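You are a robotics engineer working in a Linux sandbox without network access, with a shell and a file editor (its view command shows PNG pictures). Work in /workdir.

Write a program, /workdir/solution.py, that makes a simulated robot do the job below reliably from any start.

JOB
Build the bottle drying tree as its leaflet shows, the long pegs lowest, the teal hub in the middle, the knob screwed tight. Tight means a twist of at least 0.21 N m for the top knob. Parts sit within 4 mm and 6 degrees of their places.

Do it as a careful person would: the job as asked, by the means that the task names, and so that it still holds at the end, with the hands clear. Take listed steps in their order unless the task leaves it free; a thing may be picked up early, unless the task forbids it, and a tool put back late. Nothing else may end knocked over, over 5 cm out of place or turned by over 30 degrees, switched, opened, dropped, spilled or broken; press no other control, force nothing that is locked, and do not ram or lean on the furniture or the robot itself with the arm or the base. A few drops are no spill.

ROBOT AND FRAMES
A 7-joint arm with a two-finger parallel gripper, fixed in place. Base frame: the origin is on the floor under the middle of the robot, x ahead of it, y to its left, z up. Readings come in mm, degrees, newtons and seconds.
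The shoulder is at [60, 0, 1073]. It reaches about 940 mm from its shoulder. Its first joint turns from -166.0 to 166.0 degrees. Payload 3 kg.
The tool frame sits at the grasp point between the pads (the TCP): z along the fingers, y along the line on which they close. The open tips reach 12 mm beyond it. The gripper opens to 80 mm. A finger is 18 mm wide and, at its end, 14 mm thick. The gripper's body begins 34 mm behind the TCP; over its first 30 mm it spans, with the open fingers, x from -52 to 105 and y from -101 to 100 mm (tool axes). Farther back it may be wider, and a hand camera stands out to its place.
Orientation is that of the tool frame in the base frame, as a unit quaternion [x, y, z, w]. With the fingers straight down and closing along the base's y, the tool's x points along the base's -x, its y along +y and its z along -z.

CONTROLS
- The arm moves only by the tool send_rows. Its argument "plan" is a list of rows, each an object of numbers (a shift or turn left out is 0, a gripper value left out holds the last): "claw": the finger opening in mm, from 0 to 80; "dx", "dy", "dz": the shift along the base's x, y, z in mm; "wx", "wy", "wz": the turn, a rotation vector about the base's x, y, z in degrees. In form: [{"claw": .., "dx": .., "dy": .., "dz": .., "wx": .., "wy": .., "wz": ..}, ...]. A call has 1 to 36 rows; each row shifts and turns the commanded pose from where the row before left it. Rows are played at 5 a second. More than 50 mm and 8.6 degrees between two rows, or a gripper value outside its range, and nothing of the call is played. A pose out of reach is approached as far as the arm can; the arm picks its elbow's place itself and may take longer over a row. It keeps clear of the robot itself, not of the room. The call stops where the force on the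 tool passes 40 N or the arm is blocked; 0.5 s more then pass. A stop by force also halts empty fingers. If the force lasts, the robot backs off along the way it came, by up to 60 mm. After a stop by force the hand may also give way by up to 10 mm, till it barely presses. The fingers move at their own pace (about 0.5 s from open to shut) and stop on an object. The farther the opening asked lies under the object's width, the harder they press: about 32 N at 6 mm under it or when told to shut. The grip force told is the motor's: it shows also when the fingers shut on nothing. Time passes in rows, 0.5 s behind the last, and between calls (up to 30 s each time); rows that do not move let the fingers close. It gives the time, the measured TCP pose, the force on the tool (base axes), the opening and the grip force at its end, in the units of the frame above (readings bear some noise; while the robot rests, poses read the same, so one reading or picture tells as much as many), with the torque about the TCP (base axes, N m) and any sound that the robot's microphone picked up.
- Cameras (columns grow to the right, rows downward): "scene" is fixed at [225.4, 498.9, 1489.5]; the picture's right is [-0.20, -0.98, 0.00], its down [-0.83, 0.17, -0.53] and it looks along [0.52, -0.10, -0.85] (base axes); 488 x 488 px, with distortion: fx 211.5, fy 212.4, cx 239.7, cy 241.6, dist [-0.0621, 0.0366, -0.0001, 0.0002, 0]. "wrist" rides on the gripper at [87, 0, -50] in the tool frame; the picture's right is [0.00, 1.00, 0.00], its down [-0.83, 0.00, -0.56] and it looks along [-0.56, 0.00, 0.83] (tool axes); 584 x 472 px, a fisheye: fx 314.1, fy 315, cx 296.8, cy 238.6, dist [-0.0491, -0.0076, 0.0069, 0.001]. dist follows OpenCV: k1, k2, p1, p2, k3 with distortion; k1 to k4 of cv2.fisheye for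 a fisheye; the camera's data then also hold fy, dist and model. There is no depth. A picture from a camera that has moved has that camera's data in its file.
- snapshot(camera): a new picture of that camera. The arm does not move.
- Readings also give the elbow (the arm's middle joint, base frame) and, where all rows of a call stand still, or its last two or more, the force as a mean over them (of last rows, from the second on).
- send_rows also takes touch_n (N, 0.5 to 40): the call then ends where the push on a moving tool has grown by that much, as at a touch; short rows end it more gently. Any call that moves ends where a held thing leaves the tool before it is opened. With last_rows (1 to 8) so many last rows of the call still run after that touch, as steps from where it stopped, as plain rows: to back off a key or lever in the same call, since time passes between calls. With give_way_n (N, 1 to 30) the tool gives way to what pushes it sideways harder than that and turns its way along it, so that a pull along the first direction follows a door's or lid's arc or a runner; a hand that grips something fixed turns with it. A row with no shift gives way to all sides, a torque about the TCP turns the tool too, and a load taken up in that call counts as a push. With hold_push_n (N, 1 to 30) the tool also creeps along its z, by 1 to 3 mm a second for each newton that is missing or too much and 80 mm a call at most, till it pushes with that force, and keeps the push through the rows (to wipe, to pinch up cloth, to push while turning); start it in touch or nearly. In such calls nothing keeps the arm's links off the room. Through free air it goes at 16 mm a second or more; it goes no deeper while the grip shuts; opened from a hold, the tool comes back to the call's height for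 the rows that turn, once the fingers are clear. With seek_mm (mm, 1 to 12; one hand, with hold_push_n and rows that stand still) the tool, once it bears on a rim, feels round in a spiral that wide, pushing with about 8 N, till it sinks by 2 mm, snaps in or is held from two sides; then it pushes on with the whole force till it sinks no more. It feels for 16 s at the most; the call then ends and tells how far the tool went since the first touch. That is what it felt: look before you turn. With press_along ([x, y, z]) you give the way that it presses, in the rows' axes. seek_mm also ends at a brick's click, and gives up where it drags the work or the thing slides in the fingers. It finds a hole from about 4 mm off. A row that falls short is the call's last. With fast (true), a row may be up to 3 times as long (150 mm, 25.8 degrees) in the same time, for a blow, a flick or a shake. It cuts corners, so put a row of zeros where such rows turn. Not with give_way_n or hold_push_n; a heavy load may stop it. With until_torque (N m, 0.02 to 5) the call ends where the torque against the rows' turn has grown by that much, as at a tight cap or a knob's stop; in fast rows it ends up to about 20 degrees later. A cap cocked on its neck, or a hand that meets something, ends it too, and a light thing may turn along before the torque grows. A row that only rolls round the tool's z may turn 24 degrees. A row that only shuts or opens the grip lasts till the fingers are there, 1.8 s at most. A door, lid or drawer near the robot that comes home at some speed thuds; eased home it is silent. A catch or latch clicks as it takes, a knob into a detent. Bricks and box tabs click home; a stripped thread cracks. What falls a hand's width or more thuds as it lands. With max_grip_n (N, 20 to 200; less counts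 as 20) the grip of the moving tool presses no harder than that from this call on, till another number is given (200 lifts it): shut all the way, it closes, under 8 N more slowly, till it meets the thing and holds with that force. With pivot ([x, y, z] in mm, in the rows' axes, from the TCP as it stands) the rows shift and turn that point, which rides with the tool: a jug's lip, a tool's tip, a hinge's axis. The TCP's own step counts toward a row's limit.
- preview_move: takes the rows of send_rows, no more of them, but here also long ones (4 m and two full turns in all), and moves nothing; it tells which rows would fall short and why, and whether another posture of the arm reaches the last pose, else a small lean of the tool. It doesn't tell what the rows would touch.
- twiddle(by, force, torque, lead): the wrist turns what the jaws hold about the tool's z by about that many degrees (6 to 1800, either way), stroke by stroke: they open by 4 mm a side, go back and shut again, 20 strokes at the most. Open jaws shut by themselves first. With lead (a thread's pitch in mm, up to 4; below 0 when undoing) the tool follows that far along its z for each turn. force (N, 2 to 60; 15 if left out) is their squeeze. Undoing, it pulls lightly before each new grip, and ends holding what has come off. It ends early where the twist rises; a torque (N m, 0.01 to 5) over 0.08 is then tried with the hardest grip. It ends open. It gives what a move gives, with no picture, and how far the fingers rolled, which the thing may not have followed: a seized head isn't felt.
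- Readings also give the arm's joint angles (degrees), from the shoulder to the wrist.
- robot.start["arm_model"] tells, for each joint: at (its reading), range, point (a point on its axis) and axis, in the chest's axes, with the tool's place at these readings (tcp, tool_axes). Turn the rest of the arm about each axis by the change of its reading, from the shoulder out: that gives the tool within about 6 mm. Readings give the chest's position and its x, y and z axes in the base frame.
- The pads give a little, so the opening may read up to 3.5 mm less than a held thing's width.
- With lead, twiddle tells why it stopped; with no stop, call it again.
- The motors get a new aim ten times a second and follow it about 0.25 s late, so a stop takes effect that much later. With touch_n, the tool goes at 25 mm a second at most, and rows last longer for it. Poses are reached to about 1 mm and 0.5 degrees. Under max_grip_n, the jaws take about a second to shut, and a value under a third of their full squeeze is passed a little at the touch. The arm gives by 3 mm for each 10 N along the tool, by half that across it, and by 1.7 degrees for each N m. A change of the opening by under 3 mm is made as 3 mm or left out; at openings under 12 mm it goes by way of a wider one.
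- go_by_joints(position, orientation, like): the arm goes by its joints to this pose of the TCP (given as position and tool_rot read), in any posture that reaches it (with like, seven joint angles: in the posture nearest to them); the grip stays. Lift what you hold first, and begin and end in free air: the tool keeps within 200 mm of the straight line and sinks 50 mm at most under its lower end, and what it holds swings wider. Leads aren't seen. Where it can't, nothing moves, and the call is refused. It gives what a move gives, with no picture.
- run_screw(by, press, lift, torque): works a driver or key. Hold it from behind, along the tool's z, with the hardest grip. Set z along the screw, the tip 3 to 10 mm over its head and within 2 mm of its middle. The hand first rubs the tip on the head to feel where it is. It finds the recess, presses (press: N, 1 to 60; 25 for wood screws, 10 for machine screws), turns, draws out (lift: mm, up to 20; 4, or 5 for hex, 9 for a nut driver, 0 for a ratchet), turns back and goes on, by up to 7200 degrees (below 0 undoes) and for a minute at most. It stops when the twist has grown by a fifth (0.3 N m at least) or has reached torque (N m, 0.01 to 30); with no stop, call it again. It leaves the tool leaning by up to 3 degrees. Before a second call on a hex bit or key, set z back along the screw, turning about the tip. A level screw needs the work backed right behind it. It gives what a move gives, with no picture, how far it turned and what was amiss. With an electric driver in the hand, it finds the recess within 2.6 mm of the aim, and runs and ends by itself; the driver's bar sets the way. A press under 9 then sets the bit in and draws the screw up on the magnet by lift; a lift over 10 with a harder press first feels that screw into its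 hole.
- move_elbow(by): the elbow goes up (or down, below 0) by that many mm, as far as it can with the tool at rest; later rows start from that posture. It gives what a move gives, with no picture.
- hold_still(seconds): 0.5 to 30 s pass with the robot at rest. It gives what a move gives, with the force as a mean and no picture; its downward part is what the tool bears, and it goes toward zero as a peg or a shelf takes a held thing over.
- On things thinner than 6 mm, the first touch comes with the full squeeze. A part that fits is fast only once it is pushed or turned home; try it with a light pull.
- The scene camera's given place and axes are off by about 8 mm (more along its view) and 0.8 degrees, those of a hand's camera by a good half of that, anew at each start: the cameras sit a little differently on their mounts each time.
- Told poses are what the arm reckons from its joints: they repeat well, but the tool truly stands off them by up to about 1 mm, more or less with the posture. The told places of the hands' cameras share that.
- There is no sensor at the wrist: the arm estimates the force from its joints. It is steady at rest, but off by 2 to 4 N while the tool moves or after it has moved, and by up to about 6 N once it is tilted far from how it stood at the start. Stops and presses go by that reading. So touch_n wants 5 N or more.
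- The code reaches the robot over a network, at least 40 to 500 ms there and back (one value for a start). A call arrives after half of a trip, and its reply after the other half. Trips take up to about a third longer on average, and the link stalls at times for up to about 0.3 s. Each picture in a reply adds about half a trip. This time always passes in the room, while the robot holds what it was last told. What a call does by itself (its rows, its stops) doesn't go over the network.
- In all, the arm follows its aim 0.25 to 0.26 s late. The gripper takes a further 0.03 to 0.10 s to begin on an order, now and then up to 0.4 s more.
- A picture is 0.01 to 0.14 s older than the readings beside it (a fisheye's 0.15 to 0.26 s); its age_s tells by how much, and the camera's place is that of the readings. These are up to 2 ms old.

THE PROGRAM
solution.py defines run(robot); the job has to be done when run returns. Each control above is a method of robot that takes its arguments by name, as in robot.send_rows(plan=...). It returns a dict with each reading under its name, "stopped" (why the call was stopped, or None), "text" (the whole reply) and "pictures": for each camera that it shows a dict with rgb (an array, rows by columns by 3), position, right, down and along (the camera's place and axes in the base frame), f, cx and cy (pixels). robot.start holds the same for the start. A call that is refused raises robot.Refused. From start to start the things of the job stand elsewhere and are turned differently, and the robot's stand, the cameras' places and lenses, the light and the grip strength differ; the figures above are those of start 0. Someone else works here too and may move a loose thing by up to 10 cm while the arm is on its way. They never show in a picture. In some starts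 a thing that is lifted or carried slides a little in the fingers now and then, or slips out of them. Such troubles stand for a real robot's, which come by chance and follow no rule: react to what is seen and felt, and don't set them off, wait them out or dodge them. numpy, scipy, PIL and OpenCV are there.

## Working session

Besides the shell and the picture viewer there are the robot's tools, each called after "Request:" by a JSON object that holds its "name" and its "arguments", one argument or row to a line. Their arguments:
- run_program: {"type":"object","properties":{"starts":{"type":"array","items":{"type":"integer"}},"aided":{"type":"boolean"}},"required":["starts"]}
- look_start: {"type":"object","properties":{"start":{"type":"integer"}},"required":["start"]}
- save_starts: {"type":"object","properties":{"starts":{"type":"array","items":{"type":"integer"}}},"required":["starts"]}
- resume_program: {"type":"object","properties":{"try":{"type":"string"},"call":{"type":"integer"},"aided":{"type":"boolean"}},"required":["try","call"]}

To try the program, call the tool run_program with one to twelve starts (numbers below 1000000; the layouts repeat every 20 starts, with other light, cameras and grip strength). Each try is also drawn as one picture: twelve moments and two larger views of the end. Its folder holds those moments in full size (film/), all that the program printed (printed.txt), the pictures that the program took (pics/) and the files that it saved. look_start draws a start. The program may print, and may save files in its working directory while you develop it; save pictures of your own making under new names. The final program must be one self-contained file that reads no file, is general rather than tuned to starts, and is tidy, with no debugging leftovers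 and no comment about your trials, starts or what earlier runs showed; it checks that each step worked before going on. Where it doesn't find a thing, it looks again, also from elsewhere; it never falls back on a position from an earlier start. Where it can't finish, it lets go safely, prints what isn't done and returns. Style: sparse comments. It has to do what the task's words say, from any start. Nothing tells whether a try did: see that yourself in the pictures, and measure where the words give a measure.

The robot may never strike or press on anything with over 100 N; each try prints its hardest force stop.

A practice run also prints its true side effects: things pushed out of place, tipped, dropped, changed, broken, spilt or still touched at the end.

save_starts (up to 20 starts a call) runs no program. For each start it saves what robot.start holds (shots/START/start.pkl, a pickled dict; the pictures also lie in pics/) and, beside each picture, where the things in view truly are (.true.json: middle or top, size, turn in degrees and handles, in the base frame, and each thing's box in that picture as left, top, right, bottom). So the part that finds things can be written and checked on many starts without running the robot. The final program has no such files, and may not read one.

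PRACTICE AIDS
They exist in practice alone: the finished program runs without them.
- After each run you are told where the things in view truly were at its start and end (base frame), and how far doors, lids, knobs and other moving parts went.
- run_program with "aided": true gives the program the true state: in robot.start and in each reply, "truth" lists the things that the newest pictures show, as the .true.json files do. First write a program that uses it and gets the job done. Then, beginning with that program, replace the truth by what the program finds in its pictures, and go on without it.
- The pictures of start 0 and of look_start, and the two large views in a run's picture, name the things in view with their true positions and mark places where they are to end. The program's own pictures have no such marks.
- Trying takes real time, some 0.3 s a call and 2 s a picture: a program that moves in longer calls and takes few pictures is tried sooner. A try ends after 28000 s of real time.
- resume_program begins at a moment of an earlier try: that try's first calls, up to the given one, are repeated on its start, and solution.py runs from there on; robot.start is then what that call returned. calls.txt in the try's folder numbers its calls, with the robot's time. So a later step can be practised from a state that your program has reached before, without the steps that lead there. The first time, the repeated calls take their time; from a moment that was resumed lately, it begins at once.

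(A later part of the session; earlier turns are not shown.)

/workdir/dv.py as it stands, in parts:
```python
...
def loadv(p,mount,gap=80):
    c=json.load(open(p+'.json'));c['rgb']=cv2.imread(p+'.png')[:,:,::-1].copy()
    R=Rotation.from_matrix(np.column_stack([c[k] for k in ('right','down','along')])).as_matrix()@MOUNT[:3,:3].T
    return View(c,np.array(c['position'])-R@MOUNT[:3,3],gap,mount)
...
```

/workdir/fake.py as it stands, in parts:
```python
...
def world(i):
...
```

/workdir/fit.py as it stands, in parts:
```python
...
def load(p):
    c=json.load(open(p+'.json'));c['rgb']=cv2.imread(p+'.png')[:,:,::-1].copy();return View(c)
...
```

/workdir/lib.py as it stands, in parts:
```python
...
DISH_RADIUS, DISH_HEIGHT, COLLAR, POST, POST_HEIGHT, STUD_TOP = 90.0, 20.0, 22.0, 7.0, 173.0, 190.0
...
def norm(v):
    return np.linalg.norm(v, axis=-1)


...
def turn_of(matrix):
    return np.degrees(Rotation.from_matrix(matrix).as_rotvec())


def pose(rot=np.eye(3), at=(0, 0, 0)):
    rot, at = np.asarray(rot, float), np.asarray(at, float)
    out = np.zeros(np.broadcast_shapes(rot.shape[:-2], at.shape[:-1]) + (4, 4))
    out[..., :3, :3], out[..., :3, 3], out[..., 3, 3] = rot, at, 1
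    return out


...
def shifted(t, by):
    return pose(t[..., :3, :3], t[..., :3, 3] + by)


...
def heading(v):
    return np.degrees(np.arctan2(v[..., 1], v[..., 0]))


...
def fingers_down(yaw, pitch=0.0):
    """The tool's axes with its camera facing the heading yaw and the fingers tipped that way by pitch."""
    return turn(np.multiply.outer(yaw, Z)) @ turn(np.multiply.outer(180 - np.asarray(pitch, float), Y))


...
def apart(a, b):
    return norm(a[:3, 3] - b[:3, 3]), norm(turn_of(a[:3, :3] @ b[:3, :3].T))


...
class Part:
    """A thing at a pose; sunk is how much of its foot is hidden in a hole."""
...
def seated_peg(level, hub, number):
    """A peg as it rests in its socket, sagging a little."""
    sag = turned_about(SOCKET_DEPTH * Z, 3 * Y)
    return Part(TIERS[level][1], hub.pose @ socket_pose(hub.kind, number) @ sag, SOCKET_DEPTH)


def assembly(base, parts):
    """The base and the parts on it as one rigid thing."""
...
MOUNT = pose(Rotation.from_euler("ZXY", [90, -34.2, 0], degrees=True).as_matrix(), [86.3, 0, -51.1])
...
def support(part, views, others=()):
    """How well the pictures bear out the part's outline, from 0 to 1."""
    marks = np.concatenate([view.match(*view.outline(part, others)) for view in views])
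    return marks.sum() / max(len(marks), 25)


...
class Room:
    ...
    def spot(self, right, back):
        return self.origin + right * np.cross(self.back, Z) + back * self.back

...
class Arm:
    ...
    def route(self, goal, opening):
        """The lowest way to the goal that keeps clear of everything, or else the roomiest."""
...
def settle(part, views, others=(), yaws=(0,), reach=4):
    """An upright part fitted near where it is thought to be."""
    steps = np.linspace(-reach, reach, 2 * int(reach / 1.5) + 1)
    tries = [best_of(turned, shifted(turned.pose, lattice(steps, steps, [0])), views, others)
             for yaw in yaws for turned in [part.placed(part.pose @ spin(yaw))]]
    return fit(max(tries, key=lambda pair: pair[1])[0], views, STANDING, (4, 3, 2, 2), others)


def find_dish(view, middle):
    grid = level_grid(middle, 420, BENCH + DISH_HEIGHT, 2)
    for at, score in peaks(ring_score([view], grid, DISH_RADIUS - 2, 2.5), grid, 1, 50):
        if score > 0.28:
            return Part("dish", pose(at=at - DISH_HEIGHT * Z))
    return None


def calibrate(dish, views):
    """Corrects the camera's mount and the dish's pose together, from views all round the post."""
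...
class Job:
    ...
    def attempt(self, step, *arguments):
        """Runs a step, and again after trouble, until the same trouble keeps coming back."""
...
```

View /workdir/pics/a.png

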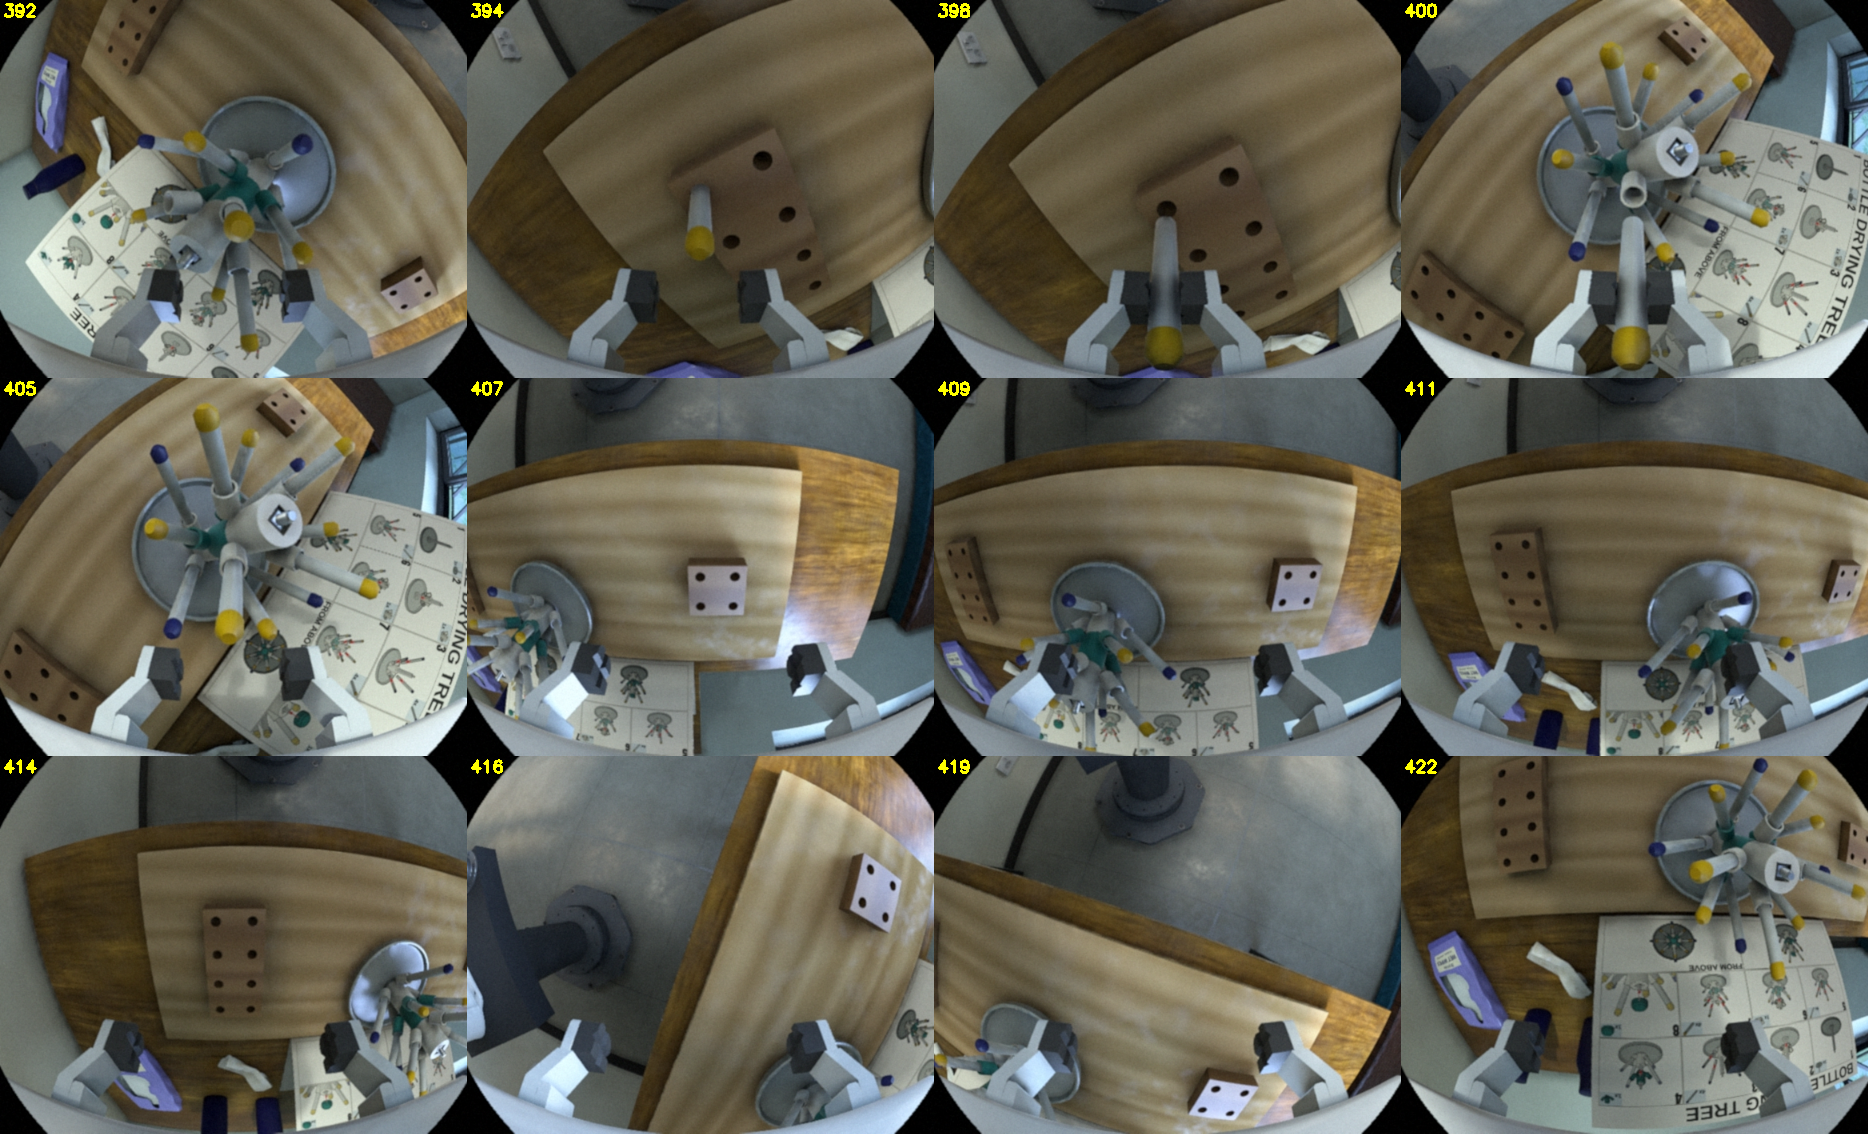

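```bash
cd /workdir && sed -n '1,75p' runs/026_start141/calls.txt | tr '\n' ';'; echo; python3 - <<'E'
import cv2,numpy as np,json,glob
f=sorted(glob.glob('runs/026_start141/pics/*wrist.png'),key=lambda s:int(s.split('/')[-1].split('_')[0]))[10:26]
ims=[]
for x in f:
    n=x.split('/')[-1].split('_')[0]
    im=cv2.imread(x); c=json.load(open(x[:-3]+'json'))
    print(n,np.round(c['position']),np.round(c['along'],2))
    im=cv2.resize(im,None,fx=.8,fy=.8);cv2.putText(im,str(n),(3,16),0,.55,(0,255,255),2);ims.append(im)
cv2.imwrite('pics/a.png',np.vstack([np.hstack(ims[i:i+4]) for i in range(0,16,4)]))
E
```

```text
1 1.1 s move_elbow;2 4.3 s send_rows;3 4.4 s snapshot;4 7.2 s send_rows;5 7.3 s snapshot;6 10.7 s send_rows;7 10.8 s snapshot;8 14.1 s send_rows;9 14.2 s snapshot;10 17.5 s send_rows;11 17.6 s snapshot;12 20.9 s send_rows;13 21.1 s snapshot;14 28.6 s send_rows;15 28.7 s snapshot;16 31.2 s send_rows;17 31.3 s snapshot;18 34.0 s send_rows;19 34.1 s snapshot;20 36.7 s send_rows;21 36.8 s snapshot;22 48.0 s send_rows;23 48.1 s snapshot;24 51.6 s send_rows;25 53.1 s send_rows;26 55.1 s send_rows;27 55.2 s snapshot;28 59.6 s send_rows;29 59.7 s snapshot;30 62.2 s send_rows;31 70.0 s send_rows;32 76.2 s send_rows;33 77.6 s send_rows;34 79.2 s send_rows;35 79.2 s snapshot;36 86.6 s send_rows;37 86.7 s snapshot;38 90.2 s send_rows;39 91.2 s send_rows;40 93.2 s send_rows;41 93.3 s snapshot;42 97.7 s send_rows;43 99.5 s move_elbow;44 104.8 s send_rows;45 104.8 s snapshot;46 107.4 s send_rows;47 107.5 s snapshot;48 110.2 s send_rows;49 110.3 s snapshot;50 112.8 s send_rows;51 113.0 s snapshot;52 117.3 s send_rows;53 117.4 s snapshot;54 118.4 s move_elbow;55 122.2 s send_rows;56 122.3 s snapshot;57 124.3 s move_elbow;58 128.1 s send_rows;59 128.2 s snapshot;60 131.3 s send_rows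;61 131.4 s snapshot;62 136.4 s send_rows;63 136.4 s snapshot;64 144.0 s send_rows;65 144.1 s snapshot;66 152.1 s send_rows;67 155.9 s send_rows;68 155.9 s snapshot;69 157.3 s move_elbow;70 163.9 s send_rows;71 164.0 s snapshot;72 170.0 s send_rows;73 170.1 s snapshot;74 175.4 s send_rows;75 175.5 s snapshot;
026 [ 460.  229. 1083.] [ 0.29  0.29 -0.91]
029 [171. 597. 926.] [ 0.38  0.   -0.92]
034 [215. 597. 946.] [ 0.38  0.   -0.92]
037 [ 424.  576. 1111.] [ 0.39 -0.   -0.92]
045 [384. 577. 998.] [ 0.38  0.   -0.93]
048 [588. 501. 903.] [-0.23  0.06 -0.97]
053 [607. 498. 901.] [-0.24  0.07 -0.97]
058 [  82.  614. 1082.] [ 0.29  0.29 -0.91]
061 [ 202.  492. 1082.] [ 0.29  0.29 -0.91]
063 [ 340.  350. 1082.] [ 0.3   0.29 -0.91]
066 [ 460.  229. 1082.] [ 0.3   0.29 -0.91]
068 [ 113.  536. 1041.] [ 0.14 -0.07 -0.99]
072 [ 140.  479. 1040.] [ 0.07  0.14 -0.99]
075 [ 479.  471. 1111.] [ 0.36  0.35 -0.86]
078 [ 439.  572. 1103.] [ 0.54 -0.16 -0.83]
080 [ 580.  436. 1103.] [-0.14  0.54 -0.83]
```

View /workdir/pics/a.png

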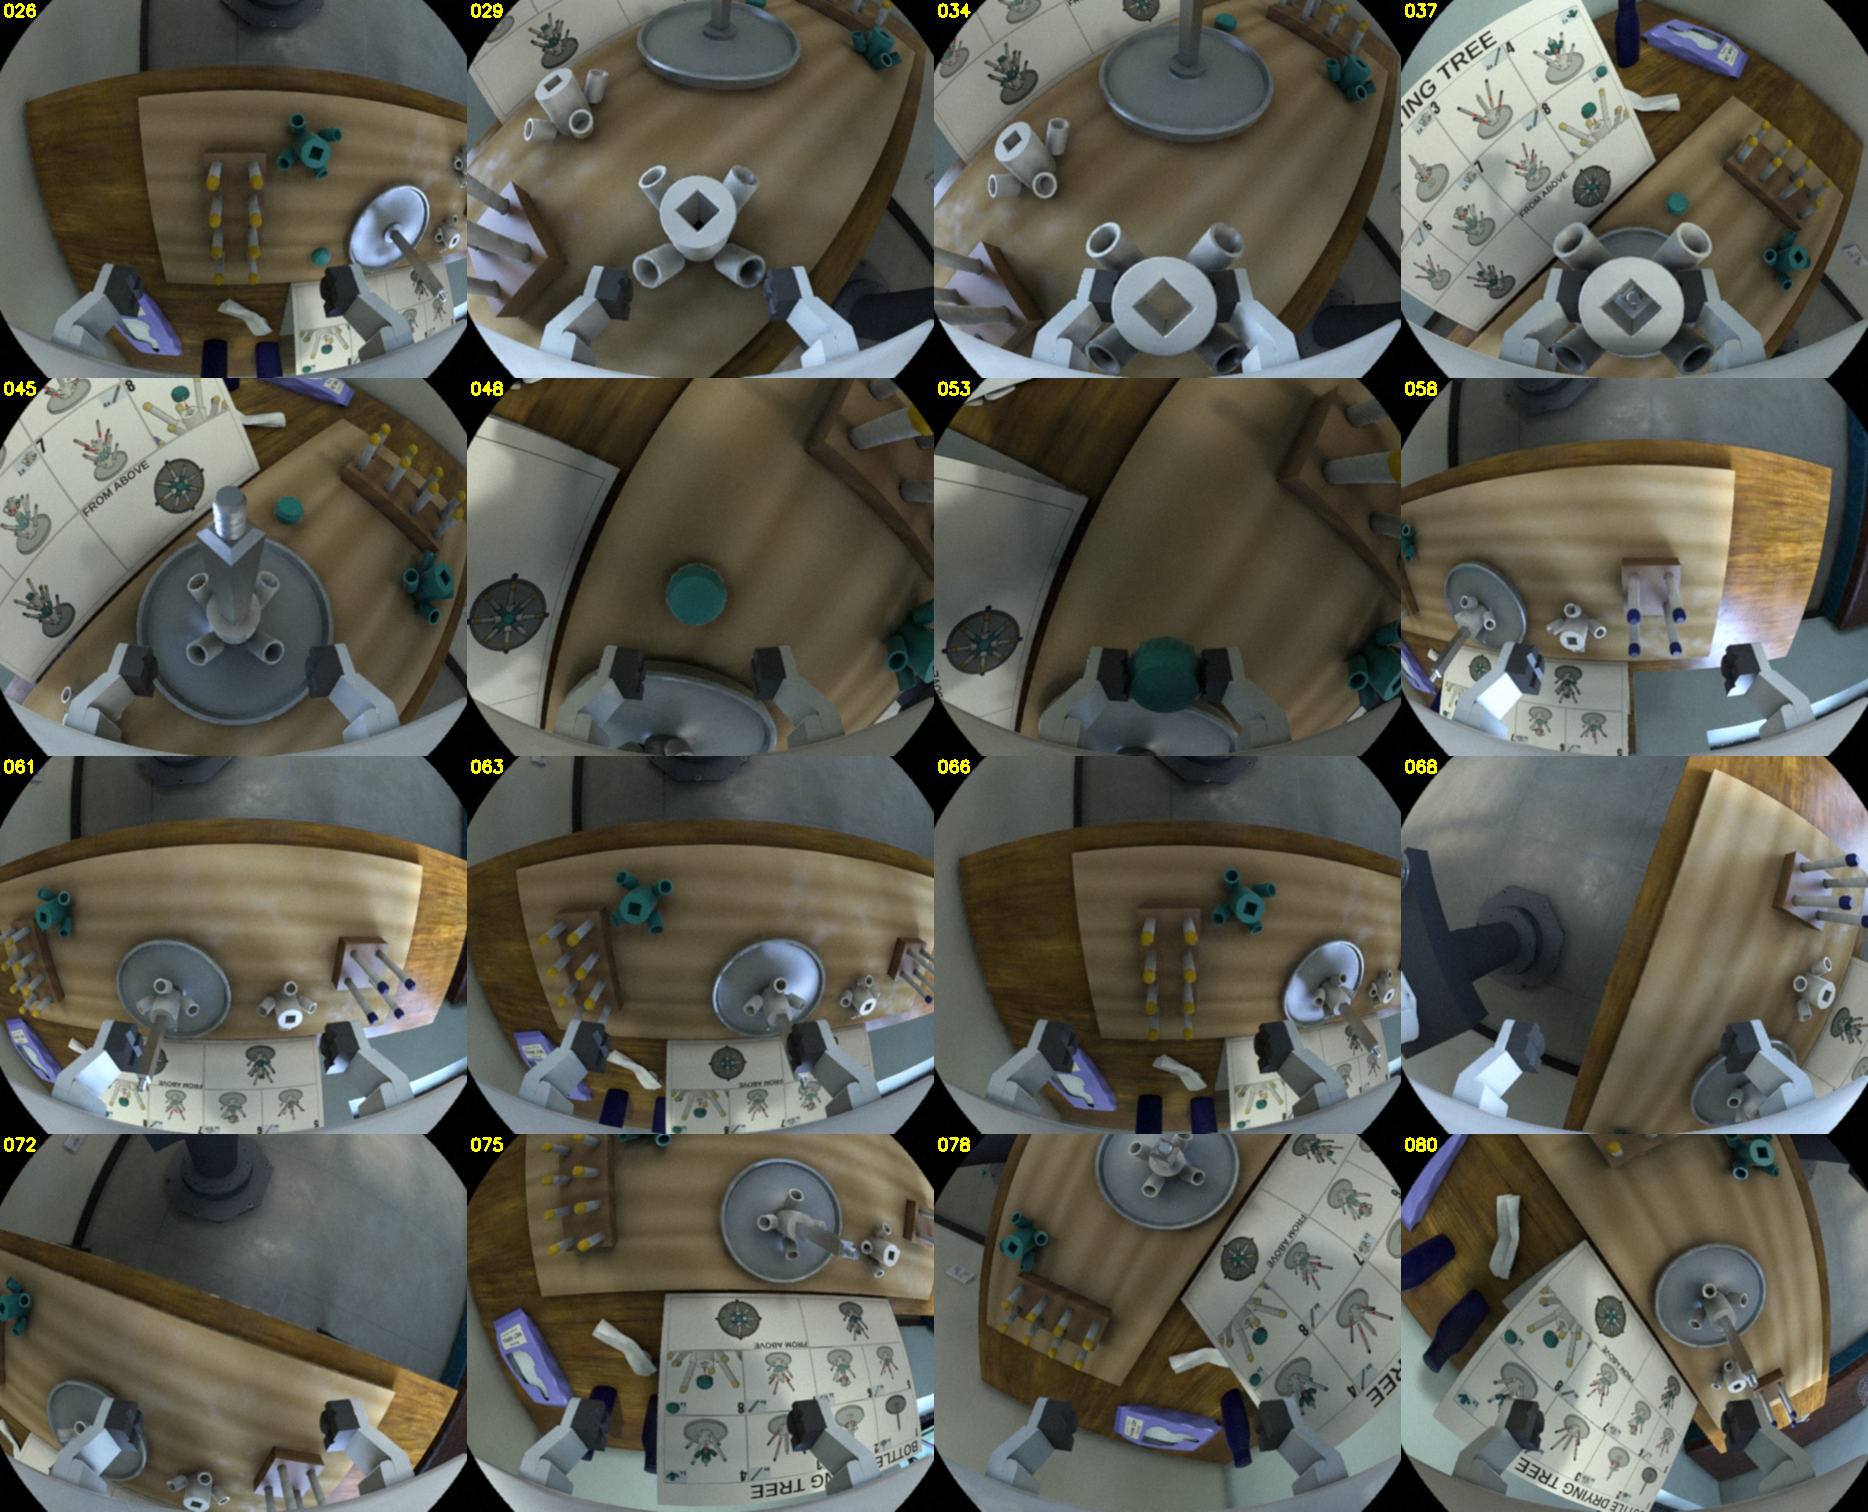

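```bash
cd /workdir && cat fake.py dev_log.py dev_drop.py; grep -l "slipped" runs/*/notes.txt | while read f; do echo "$f: $(grep -c slipped $f) $(grep -m2 slipped $f | cut -c1-110 | tr '\n' '|')"; done; ls runs | cut -d_ -f1 | uniq -c | tr '\n' ' '
```

```text
# kinematic stand-in for the robot: exercises planning and the job's logic without pictures
from dv import *
import lib
class Robot:
    class Refused(Exception): pass
    def __init__(s,i):
        s.start=pickle.load(open(f'shots/{i}/start.pkl','rb'));s.T={}
        for cam in ['scene','wrist']:
            for t in json.load(open(f'shots/{i}/pics/000_{cam}.true.json'))['things']: s.T[(t['name'],tuple(t['centre']))]=t
        s.tool=pose(Rotation.from_quat(s.start['tool_rot']).as_matrix(),s.start['position']);s.gap=80;s.q=np.array(s.start['joint angles']);s.rows=0;s.seat=None;s.kind=None
    def reply(s,stopped=None): return {'tool_rot':Rotation.from_matrix(s.tool[:3,:3]).as_quat(),'position':s.tool[:3,3].copy(),'finger_gap':s.gap,'joint angles':s.q,'stopped':stopped,'fingers rolled':50}
    def send_rows(s,plan,**o):
        arm=s.job.arm;st=None
        for r in plan:
            d=np.array([r[k] for k in('dx','dy','dz')]);w=np.array([r[k] for k in('wx','wy','wz')]);assert norm(d)<50 and norm(w)<8.6,(d,w);s.rows+=1
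            s.tool=pose(turn(w)@s.tool[:3,:3],s.tool[:3,3]+d)
            if 'claw' in r: s.gap=r['claw'] or WIDTH[s.kind]
            if 'touch_n' not in o: s.q=arm.kinematics.solve(s.tool[None],(s.q*[1,1,0,1,1,1,1])[None],4)[0][0]
            elif arm.held and s.seat:
                p=arm.held.placed(s.tool@arm.held.pose)
                h=p.lowest-BENCH if isinstance(s.seat,Rest) else (p.at-s.seat.places[0,:3,3])@s.seat.axis-7*(p.kind=='knob')
                if h<0: s.tool=shifted(s.tool,-h*s.seat.axis);st='touch';break
        s.q=arm.kinematics.solve(s.tool[None],(s.q*[1,1,0,1,1,1,1])[None],8)[0][0]
        return s.reply('torque' if 'until_torque' in o else st)
    def twiddle(s,**o): s.gap=46;s.tool=shifted(s.tool,-7*Z);return s.reply('twist')
def world(i):
    r=Robot(i);job=r.job=Job(r);room=job.room;L=job.lookout
    for t in r.T.values():
        k={'long peg':'long','short peg':'short','top knob':'knob'}.get(t['name']) or ('teal' if t['size'][0]<80 else 'white')
        if t['name']!='drip dish': L.record(Part(k,shifted(spin(t['yaw']),np.r_[t['centre'][:2],762]),25*(k in PEGS)))
    room.dish=Part('dish',shifted(spin(45.),np.mean([p.at for p in room.loose if p.kind=='long'],0)+[237,-169,0]));room.back=unit([1,1,0]);room.origin=room.dish.at
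    L.find_base=lambda:None;L.search=lambda *a:None;L.sight=lambda p,v=():p;L.drift=lambda v:0*Z;L.follow_tree=lambda v:None;job.arm.view=lambda:None
    job.log=[];take,put=job.take,job.put
    def t(part,place,grip): r.kind=part.kind;r.seat=None;job.log.append('%s%.0f'%('' if part.kind in PEGS else '|'+part.kind[0],np.degrees(np.arctan2(-(grip[:3,:3].T@Z)[0],-(grip[:3,:3].T@Z)[2]))));take(part,place,grip)
    def p(seat):
        r.seat=seat;h=put(seat);z=((r.tool@job.arm.held.pose)-h)[2,3]
        job.log[-1]+=('>rest' if isinstance(seat,Rest) else '>rack' if h[2,3]<770 else '(%d)'%z if z>1 and seat.kind in HUBS else '');r.seat=None;return h
    job.take,job.put=t,p;eh=job.empty_hand
    def e(): job.log.append('TROUBLE:'+str(sys.exc_info()[1]));eh()
    job.empty_hand=e
    return job
lib.find_in_hand=lambda h,v,b,s:h;lib.refit=lambda p,v,o:p
if __name__=='__main__':
    ch=lib.choose
    for i in map(int,sys.argv[1:]):
        job=world(i);t0=time.time()
        def c(arm,parts,seats):
            p=ch(arm,parts,seats)
            if arm.room.planned: job.log.append('[%s d%.0f %s]'%(seats[0].kind[0],norm(parts[0].at-arm.room.dish.at),p and '%d/%d'%(p[0],ways_to_take(arm,p[2],p[4])[2].min())))
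            elif p and p[0]>55: job.log.append('c%d'%p[0])
            return p
        lib.choose=c
        try: job.build()
        except Trouble as e: job.log.append('FAIL '+str(e))
        print(i,'r%.0f'%norm((job.room.dish.at-job.arm.kinematics.shoulder)[:2]),' '.join(job.log),'rows',job.robot.rows,'t%.0f'%(time.time()-t0),flush=True)


# ---- development only
import pickle,time,sys,traceback
np.set_printoptions(suppress=True,precision=1,linewidth=200)
_T0=time.time();_VIEWS=[];_JOB=[];_TRUTH=[None]
def note(*a):
    with open('notes.txt','a') as f:
        print('%4.0f %4.0f v%d'%(time.time()-_T0,_JOB[0].arm.reply['time_s'],len(_VIEWS)-1),*[('%.2f'%x if isinstance(x,float) else x) for x in a],file=f)
def _logged_view(self):
    t=self.tool[:3,3].copy();r=self.robot.snapshot(camera='wrist');v=View(r['pictures']['wrist'],t,self.gap,self.mount);self.tool=v.tool
    j=_JOB[0];p=dict(r['pictures']['wrist']);_TRUTH[0]=r.get('truth')
    _VIEWS.append(1);pickle.dump(dict(pic=p,tcp=t,gap=self.gap,mount=self.mount.copy(),held=self.held and (self.held.kind,self.held.pose),board=j.lookout.board,back=j.room.back,
        parts=[(q.kind,q.pose,q.sunk) for q in j.room.parts],truth=r.get('truth')),open('views.pkl','ab'))
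    return v
Arm.view=_logged_view
def _wrap(owner,name,after=None,before=None):
    old=owner[name] if isinstance(owner,dict) else getattr(owner,name)
    def new(*a,**k):
        if before: before(*a,**k)
        r=old(*a,**k)
        if after: after(r,*a,**k)
        return r
    if isinstance(owner,dict): owner[name]=new
    else: setattr(owner,name,new)
def _read(self,reply):
    if _JOB:
        extra=[l for l in reply.get('text','').split('\n') if 'sound' in l or 'heard' in l];s=str(reply.get('stopped'))
        s='TOUCH' if 'as much as was asked' in s else s[:120];seat=getattr(_JOB[0],'_seat',None);h=''
        if seat and self.held:
            t=pose(Rotation.from_quat(reply['tool_rot']).as_matrix(),reply['position']);h='h=%.1f'%(((t@self.held.pose)[:3,3]-seat.places[0,:3,3])@seat.axis)
        if reply.get('stopped') or extra or 'fingers rolled' in reply: note('   !',s,h,extra or '',np.array(reply['ft_force']),np.array(reply['position']),reply['finger_gap'],reply.get('fingers rolled',''),'q3 %.0f'%reply['joint angles'][2])
_wrap(Arm,'read',before=_read)
_wrap(Job,'__init__',lambda r,s,robot:_JOB.append(s))
def _true(p):
    T=[t for t in _TRUTH[0] or [] if norm(np.array(t['centre'])-p.middle)<14 and t['name']!='drip dish']
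    return 'true d%s yaw %.0f'%(np.array(T[0]['centre'])-p.middle,(T[0]['yaw']-heading(_JOB[0].room.dish.pose[:3,0])+45)%90-45) if T else ''
def _yaw(p): return '%.1f'%turn_of(p.pose[:3,:3]@_JOB[0].room.dish.pose[:3,:3].T)[2] if p.kind in HUBS and p.fallen else ''
_G=globals()
_wrap(_G,'find_in_hand',lambda f,held,view,board,sw:note('  hand',held.kind,*(('NONE',) if f is None else (f.at-held.at,f.top-held.top,'%.2f'%support(f.placed(view.tool@f.pose),[view]),_JOB[0].arm.gap,_true(f.placed(view.tool@f.pose))))))
_wrap(_G,'refit',lambda s,p,views,others:note('  refit',p.kind,len(views),s.middle-p.middle,'%.1f'%angle_between(s.axis,p.axis),_yaw(s),'s%.2f c%.2f'%(support(s,views,others),coloured(s,views,_JOB[0].lookout.board,others)),_true(s)))
_wrap(_G,'find_fallen',lambda p,kind,mark,*a:note('fallen',kind,mark,p and (p.middle,int(p.tilt),_true(p))))
_wrap(_G,'calibrate',lambda r,*a:note('calibrated',r[0].at,heading(r[0].pose[:3,0]),r[1]))
_wrap(Lookout,'drift',lambda r,s,v:note('  drift',r))
_wrap(Lookout,'search',lambda r,s,*a:note('searched',{k:s.missing(k) for k in NAME if s.missing(k)}),lambda s,*a:note('search'))
_wrap(Job,'take',before=lambda s,part,place,grip:note('take',part.kind,part.at,'tilt %.0f pitch %.0f'%(part.tilt,np.degrees(np.arctan2(-(grip[:3,:3].T@Z)[0],-(grip[:3,:3].T@Z)[2])))))
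def _put(s,seat): s._seat=seat;note('put',type(seat).__name__,seat.places[0,:3,3]-s.room.dish.at)
def _put_done(r,s,seat): s._seat=None;note('  in at %.1f'%(((s.arm.tool@s.arm.held.pose)[:3,3]-r[:3,3])@seat.axis))
_wrap(Job,'put',_put_done,_put)
_wrap(Job,'empty_hand',before=lambda s:note('TROUBLE',repr(sys.exc_info()[1])))
_wrap(Job,'square_hub',before=lambda s,l:abs(float(_yaw(s.room.hubs[l])))>1.2 and note('  square',_yaw(s.room.hubs[l])))
_wrap(Job,'tighten',lambda r,s:note('tightened',r))
_wrap(Job,'inspect',before=lambda s:note('inspect'))
_wrap(Lookout,'follow_tree',lambda r,s,v:note('  followed',s.room.dish.at-s.room.origin))
_wrap(_G,'place_for_tree',lambda r,arm,p:note('place_for_tree',p.kind,p.middle,None if r is None else r-arm.room.dish.at))
_wrap(Job,'carry_tree',lambda r,s,spot:note('  carried',s.room.dish.at-spot,heading(s.room.dish.pose[:3,0])),lambda s,spot:note('carry',spot-s.room.dish.at,heading(s.room.dish.pose[:3,0])))

_RNG=[];_DROPS=[0]
_travel=Arm.travel
def _dropping(self,goal,claw=None):
    if not _RNG: _RNG.append(np.random.default_rng(int(abs(self.robot.start['pictures']['scene']['position'][0])*1000)))
    rng=_RNG[0]
    if self.held and _DROPS[0]<6 and type(getattr(_JOB[0],'_seat',None)) is Seat and _JOB[0]._seat.places[0,2,3]>772 and apart(self.tool,goal)[0]>30 and rng.random()<0.33:
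        _DROPS[0]+=1;path=self.paced(list(self.route(goal,self.gap)),32);n=int(rng.integers(len(path)));total=len(path);path=np.concatenate([path,path[-1:],path[-1:]])[:n+3]
        before=np.concatenate([self.tool[None],path[:-1]])
        moves=np.c_[path[:,:3,3]-before[:,:3,3],turn_of(path[:,:3,:3]@np.swapaxes(before[:,:3,:3],1,2))]
        rows=[dict(zip(("dx","dy","dz","wx","wy","wz"),m.tolist())) for m in moves]
        rows[n]['claw']=WIDTH[self.held.kind]+14.
        for i in range(0,len(rows),36): self.read(self.robot.send_rows(plan=rows[i:i+36]))
        d=self.tool[:3,3]-self.room.dish.at
        note('DROPPED',self.held.kind,'row %d/%d r %.0f up %.0f'%(n,total,norm(d[:2]),d[2]))
        self.move(backed(self.tool,30),claw=60);self.grip(0)
    return _travel(self,goal,claw)
Arm.travel=_dropping
def _truth_odd(s,*a):
    for t in _TRUTH[0] or []:
        c=np.array(t['centre']);d=c-s.room.dish.at
        if t['name']!='drip dish' and t.get('tilt',0)>8 and not any(norm(c-p.middle)<8 for p in s.room.parts): _ODD[(t['name'],tuple(np.round(c/10)))]='%s %s r %.0f up %.0f tilt %.0f'%(t['name'],c,norm(d[:2]),d[2],t['tilt'])
_ODD={};_SAID=set()
def _say(r,s):
    if _JOB[0].room.dish is None: return
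    _truth_odd(_JOB[0])
    for k in set(_ODD)-_SAID: _SAID.add(k);note('   odd',_ODD[k])
_wrap(Arm,'view',_say)
runs/015_start44/notes.txt: 1  524  272 v40 TROUBLE the short peg slipped out of the fingers|
runs/018_start68/notes.txt: 1  912  528 v63 TROUBLE Trouble('the short peg slipped out of the fingers')|
runs/019_start72/notes.txt: 2  660  378 v48 TROUBLE Trouble('the short peg slipped out of the fingers')|1010  566 v77 TROUBLE Trouble('the white hub slipped out of the fingers')|
runs/019_start73/notes.txt: 6   71   65 v11 TROUBLE Trouble('the white hub slipped out of the fingers')| 402  277 v36 TROUBLE Trouble('the long peg slipped out of the fingers')|
runs/019_start74/notes.txt: 6   66   54 v11 TROUBLE Trouble('the white hub slipped out of the fingers')| 414  286 v43 TROUBLE Trouble('the long peg slipped out of the fingers')|
runs/019_start75/notes.txt: 5   65   56 v11 TROUBLE Trouble('the white hub slipped out of the fingers')| 418  277 v41 TROUBLE Trouble('the teal hub slipped out of the fingers')|
runs/019_start76/notes.txt: 5   66   54 v11 TROUBLE Trouble('the white hub slipped out of the fingers')| 632  377 v53 TROUBLE Trouble('the short peg slipped out of the fingers')|
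runs/019_start77/notes.txt: 4  587  351 v46 TROUBLE Trouble('the short peg slipped out of the fingers')| 712  417 v57 TROUBLE Trouble('the short peg slipped out of the fingers')|
runs/019_start78/notes.txt: 1  384  251 v30 TROUBLE Trouble('the long peg slipped out of the fingers')|
runs/019_start79/notes.txt: 2  607  357 v43 TROUBLE Trouble('the short peg slipped out of the fingers')|1197  673 v78 TROUBLE Trouble('the short peg slipped out of the fingers')|
runs/019_start80/notes.txt: 2  443  295 v41 TROUBLE Trouble('the long peg slipped out of the fingers')| 535  366 v52 TROUBLE Trouble('the long peg slipped out of the fingers')|
runs/019_start81/notes.txt: 7   60   52 v10 TROUBLE Trouble('the white hub slipped out of the fingers')| 392  249 v39 TROUBLE Trouble('the long peg slipped out of the fingers')|
runs/019_start82/notes.txt: 3   73   65 v11 TROUBLE Trouble('the white hub slipped out of the fingers')|1764 1457 v236 TROUBLE Trouble('the long peg slipped out of the fingers')|
runs/019_start83/notes.txt: 2  272  169 v27 TROUBLE Trouble('the long peg slipped out of the fingers')| 874  536 v88 TROUBLE Trouble('the long peg slipped out of the fingers')|
runs/020_start85/notes.txt: 1  216  139 v18 TROUBLE Trouble('the long peg slipped out of the fingers')|
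runs/020_start93/notes.txt: 1  810  405 v54 TROUBLE Trouble('the short peg slipped out of the fingers')|
runs/021_start109/notes.txt: 1  430  276 v38 TROUBLE Trouble('the teal hub slipped out of the fingers')|
runs/023_start126/notes.txt: 1 1646 1094 v132 TROUBLE Trouble('the short peg slipped out of the fingers')|
runs/024_start133/notes.txt: 1   61   60 v10 TROUBLE Trouble('the white hub slipped out of the fingers')|
      1 002       1 003       1 004       1 005       1 006       1 007       1 008       1 009       1 010       2 011       2 012      10 013       1 014      12 015       5 016       1 017      12 018      12 019      12 020      12 021      12 022       6 023       6 024       6 025      12 026 
```

```bash
cd /workdir; for d in runs/022_* runs/026_*; do echo -n "$d $(wc -l < $d/calls.txt); "; done
```

```text
runs/022_start120 276; runs/022_start121 279; runs/022_start122 280; runs/022_start123 290; runs/022_start124 276; runs/022_start125 313; runs/022_start126 257; runs/022_start127 287; runs/022_start128 285; runs/022_start129 285; runs/022_start130 292; runs/022_start131 277; runs/026_start140 290; runs/026_start141 461; runs/026_start142 293; runs/026_start143 277; runs/026_start144 288; runs/026_start145 290; runs/026_start146 275; runs/026_start147 295; runs/026_start148 284; runs/026_start149 274; runs/026_start150 289; runs/026_start151 273; 
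```

```bash
cd /workdir && cat > t49.py <<'E'
from fake import *
import lib
def rel(room,p): d=p-room.origin;return np.array([d@np.cross(room.back,Z),d@room.back,d[2]])
def trial(i,knob=None,teal=None):
    job=world(i);room=job.room;arm=job.arm;out=[]
    if knob is not None:
        k=[p for p in room.loose if p.kind=='knob'][0];k.pose=pose(at=room.spot(*knob))
    tr=arm.travel
    def travel(goal,claw=None):
        if arm.held and isinstance(job.robot.seat,Rest) and apart(arm.tool,goal)[0]>20:
            p=arm.route(goal,arm.gap)[:,:3,3];r=np.array([rel(room,x) for x in p])
            out.append('%s %s->%s len %.0f top %.0f front %.0f'%(arm.held.kind,r[0,:2].round(),r[-1,:2].round(),norm(np.diff(p,axis=0)).sum(),r[:,2].max(),r[:,1].min()))
        tr(goal,claw)
    arm.travel=travel
    arm.travel(pose(fingers_down(45),room.spot(0,-100)+330*Z))
    job.attempt(job.mount_hub,0);job.attempt(job.make_room)
    return job,out
if __name__=='__main__':
    for i in range(20):
        job,out=trial(i);print(i,' '.join(job.log),out,flush=True)
E
ls shots | tr '\n' ' '; timeout 560 python3 t49.py
```

```text
0 1 10 11 12 13 14 15 16 17 18 19 2 3 4 5 6 7 8 9 0 |w-57(51) |k0>rest ['knob [154.  22.]->[ 140. -100.] len 380 top 140 front -192']
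1 |w-57(51) |k-20>rest ['knob [131.  43.]->[-240. -175.] len 711 top 192 front -248']
2 |w-57(51) |k-20>rest ['knob [122.  30.]->[-140. -100.] len 793 top 302 front -100']
3 |w-57(51) |k-27>rest ['knob [161.   9.]->[ 140. -100.] len 113 top 65 front -100']
4 |w-57(51) |k-20>rest ['knob [163.  59.]->[-160. -100.] len 643 top 192 front -177']
5 |w-57(51) |k0>rest ['knob [160.  10.]->[-240. -150.] len 695 top 190 front -212']
6 |w-57(51) |k0>rest ['knob [152.  60.]->[-180. -100.] len 600 top 140 front -192']
7 |w-57(51) |w-20>rest |k0>rest ['white [-168.   43.]->[-140. -100.] len 226 top 120 front -100', 'knob [160.   9.]->[-200.   25.] len 724 top 240 front -69']
8 |w-57(51) |t-20>rest |k-20>rest ['teal [156. -27.]->[-160. -100.] len 480 top 120 front -184', 'knob [157.  54.]->[ 140. -100.] len 236 top 92 front -100']
9 |w-57(51) |k0>rest ['knob [160.   9.]->[-180. -100.] len 630 top 190 front -170']
10 |w-57(57) |k-20>rest ['knob [171.  42.]->[-160. -100.] len 651 top 192 front -184']
11 |w-57(51) |k-20>rest ['knob [151.  51.]->[-140. -100.] len 632 top 192 front -192']
12 |w-57(51) |k-20>rest ['knob [149.  51.]->[-140. -100.] len 621 top 192 front -184']
13 |w-57(51) |k-20>rest ['knob [129.  28.]->[-140. -100.] len 675 top 242 front -177']
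14 |w-57(51) |k-6>rest ['knob [156.  80.]->[-180. -100.] len 656 top 196 front -169']
15 |w-57(50) |k0>rest ['knob [169.  59.]->[-180. -100.] len 610 top 140 front -192']
16 |w-57(51) |k0>rest ['knob [170.  20.]->[-140. -100.] len 624 top 190 front -184']
17 |w-57(51) |k-35>rest ['knob [136.  81.]->[-180. -125.] len 878 top 302 front -125']
18 |w-57(51) |k-6>rest ['knob [150.  79.]->[-140. -100.] len 638 top 196 front -184']
19 |w-57(51) |k-20>rest ['knob [148.  20.]->[-180.  -75.] len 843 top 302 front -75']
```

```bash
cd /workdir && cat > t50.py <<'E'
from dv import *
run=sys.argv[1]
f=sorted(glob.glob(f'runs/{run}/pics/*wrist.png'),key=lambda s:int(s.split('/')[-1].split('_')[0]))[1:]
M=MOUNT.copy();vs=[loadv(x[:-4],M,80 if i<10 else 34) for i,x in enumerate(f)]
c=np.array(eval(sys.argv[2]))
dish=find_dish(vs[0],c);dish,q=calibrate(dish,vs[1:6]);print(dish.at,heading(dish.pose[:3,0]),q)
hub=Part('white',shifted(dish.pose,COLLAR*Z))
for x,v in list(zip(f,vs))[13:]:
    if norm((v.tool[:3,3]-dish.at)[:2])>170 and norm(v.eye-dish.at)<300: continue
    n=int(x.split('/')[-1].split('_')[0])
    parts=[hub]+([seated_peg(0,hub,k) for k in range(4)] if n>int(sys.argv[3]) else [])
    tier=assembly(hub,parts[1:]);s=settle(tier,[v],yaws=(-4,-2,0,2,4),reach=3)
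    print(n,(v.tool[:3,3]-dish.at).round(),'%.1f'%turn_of(s.pose[:3,:3]@dish.pose[:3,:3].T)[2],(s.at-hub.at).round(1),'%.2f'%support(s,[v]))
E
python3 t50.py 026_start147 "[350,435,762]" 150
```

```text
[350.66 433.57 762.33] 43.668498553733485 0.7762580491373117
46 [-42.   1. 134.] 0.4 [0.3 0.1 0.3] 0.74
49 [-72. 154.  91.] 0.4 [-2.  -0.2  0.2] 0.78
65 [ 120. -106.   64.] -4.0 [1.5 1.5 0. ] 0.03
70 [ 120. -106.   59.] -2.0 [0.  1.5 0. ] 0.00
81 [-179.  170.  138.] 0.7 [ 3.8 -3.2  0. ] 0.58
85 [-205.  169.  141.] -4.0 [ 3.  0. -0.] 0.00
89 [-81. -79. 160.] 0.2 [-0.1 -0.   0. ] 0.52
95 [-78. -48. 158.] 0.4 [-0.3 -0.2  0.3] 0.56
98 [-220.  212.  143.] -4.0 [-3. -3.  0.] 0.00
102 [-235.  202.  142.] -4.0 [-3. -3.  0.] 0.00
106 [ 83.  80. 162.] 0.2 [-0.4  0.1 -0.4] 0.77
112 [ 71.  54. 158.] 1.0 [-1.1 -0.4 -0.3] 0.62
114 [-273.  177.  147.] -4.0 [-3. -3.  0.] 0.00
119 [-267.  169.  143.] -4.0 [-3. -3.  0.] 0.00
121 [ 80. -81. 161.] 1.0 [-1.4 -0.3 -0. ] 0.67
127 [ 83. -74. 152.] 1.7 [-1.1 -0.3 -0.1] 0.55
131 [-239.  146.  147.] -4.0 [-3. -3.  0.] 0.00
135 [-237.  138.  142.] -4.0 [-3. -3.  0.] 0.00
137 [-82.  81. 161.] 1.8 [-0.2 -0.4  0.1] 0.59
144 [-79.  89. 147.] -1.5 [ 0.3 -0.2  0.1] 0.52
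147 [ -52. -191.   90.] -4.0 [-3. -3.  0.] 0.00
151 [ -64. -204.   89.] -4.0 [-3. -3.  0.] 0.00
154 [  0.   0. 254.] -1.5 [ 0.  -0.8 -0.3] 0.55
160 [ 12.  11. 217.] -1.6 [-0.3 -0.2 -0.1] 0.50
164 [ 188. -149.  110.] -1.0 [-0.6  0.2  0.1] 0.48
168 [ 187. -167.  108.] -1.1 [-0.4  0.7  0.1] 0.47
172 [ -1. -95. 184.] -1.5 [-0.5 -0.3 -0.3] 0.44
177 [ 10. -78. 182.] -1.6 [-0.4 -0.2  0.1] 0.47
181 [ 226. -191.  112.] -4.0 [-3. -3.  0.] 0.00
185 [ 219. -199.  108.] -4.0 [-3. -3.  0.] 0.00
188 [ -0.  96. 186.] -1.5 [ 0.3 -0.3  0.3] 0.43
194 [ -7.  95. 174.] -1.5 [ 0.4 -0.4  0.5] 0.46
196 [ 156. -181.  109.] -5.8 [ 0.7 -0.9  0. ] 0.48
201 [ 155. -198.  107.] 0.1 [-3.2  2.9  0. ] 0.33
203 [-95.  -1. 185.] -1.6 [-0.5 -0.7 -0.2] 0.38
210 [-77.  15. 181.] -1.6 [-0.2 -0.3 -0. ] 0.46
212 [ 196. -228.  111.] -4.0 [-3. -3.  0.] 0.00
216 [ 187. -230.  108.] -4.0 [-3. -3.  0.] 0.00
218 [ 95.  -0. 185.] -1.7 [-0.6 -0.4 -0.4] 0.43
224 [ 96.   3. 171.] -1.7 [-0.8 -0.1 -0. ] 0.46
235 [ -0.   0. 252.] -1.7 [ 0.8  0.3 -0.1] 0.40
240 [-30.   0. 211.] -1.8 [0.6 0.7 0. ] 0.14
243 [ 123. -203.  103.] -4.0 [-3. -3.  0.] 0.00
247 [ 123. -231.  106.] -4.0 [-3. -3.  0.] 0.00
249 [-68. -65. 236.] -1.6 [-0.  -0.3 -0. ] 0.39
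254 [-63. -35. 233.] -1.6 [ 0.6 -0.2 -0.4] 0.36
258 [ 170. -254.  110.] -4.0 [-3. -3.  0.] 0.00
262 [ 154. -262.  107.] -4.0 [-3. -3.  0.] 0.00
264 [ 68.  67. 237.] -1.9 [ 0.6  0.4 -0.1] 0.42
270 [ 46.  64. 233.] -1.9 [ 0.5 -0.1  0.1] 0.39
274 [ 140. -299.  109.] -4.0 [-3. -3.  0.] 0.00
278 [ 123. -294.  108.] -4.0 [-3. -3.  0.] 0.00
281 [-68.  68. 237.] -1.5 [ 0.6 -0.   0.6] 0.44
287 [-54.  80. 222.] -1.5 [ 0.5 -0.4  0.4] 0.41
289 [ 107. -257.  110.] -4.0 [-3. -3.  0.] 0.00
293 [  90. -262.  109.] -4.0 [-3. -3.  0.] 0.00
296 [ 63. -71. 236.] -1.8 [-0.3 -0.3 -0.1] 0.46
302 [ 77. -58. 222.] -1.7 [-0.5 -0.  -0.5] 0.39
310 [  1.  -1. 225.] -1.5 [-0.4  0.2 -0.1] 0.44
314 [ -0.   0. 201.] -1.5 [-0.6  0.1 -0.1] 0.47
317 [ -0.   0. 198.] -1.4 [-0.6  0.6 -0.1] 0.33
321 [  0.  -0. 193.] -1.4 [-0.8  0.8 -0. ] 0.33
324 [ -1.   0. 191.] -1.8 [ 0.2 -0.4 -0.2] 0.30
335 [-16.   6. 320.] -1.6 [-0.4  0.3  0. ] 0.39
338 [ -1. -17. 319.] -1.9 [ 0.5 -0.3 -0.1] 0.39
341 [-14. -10. 319.] -1.7 [-1.1 -0.3 -0.1] 0.33
```

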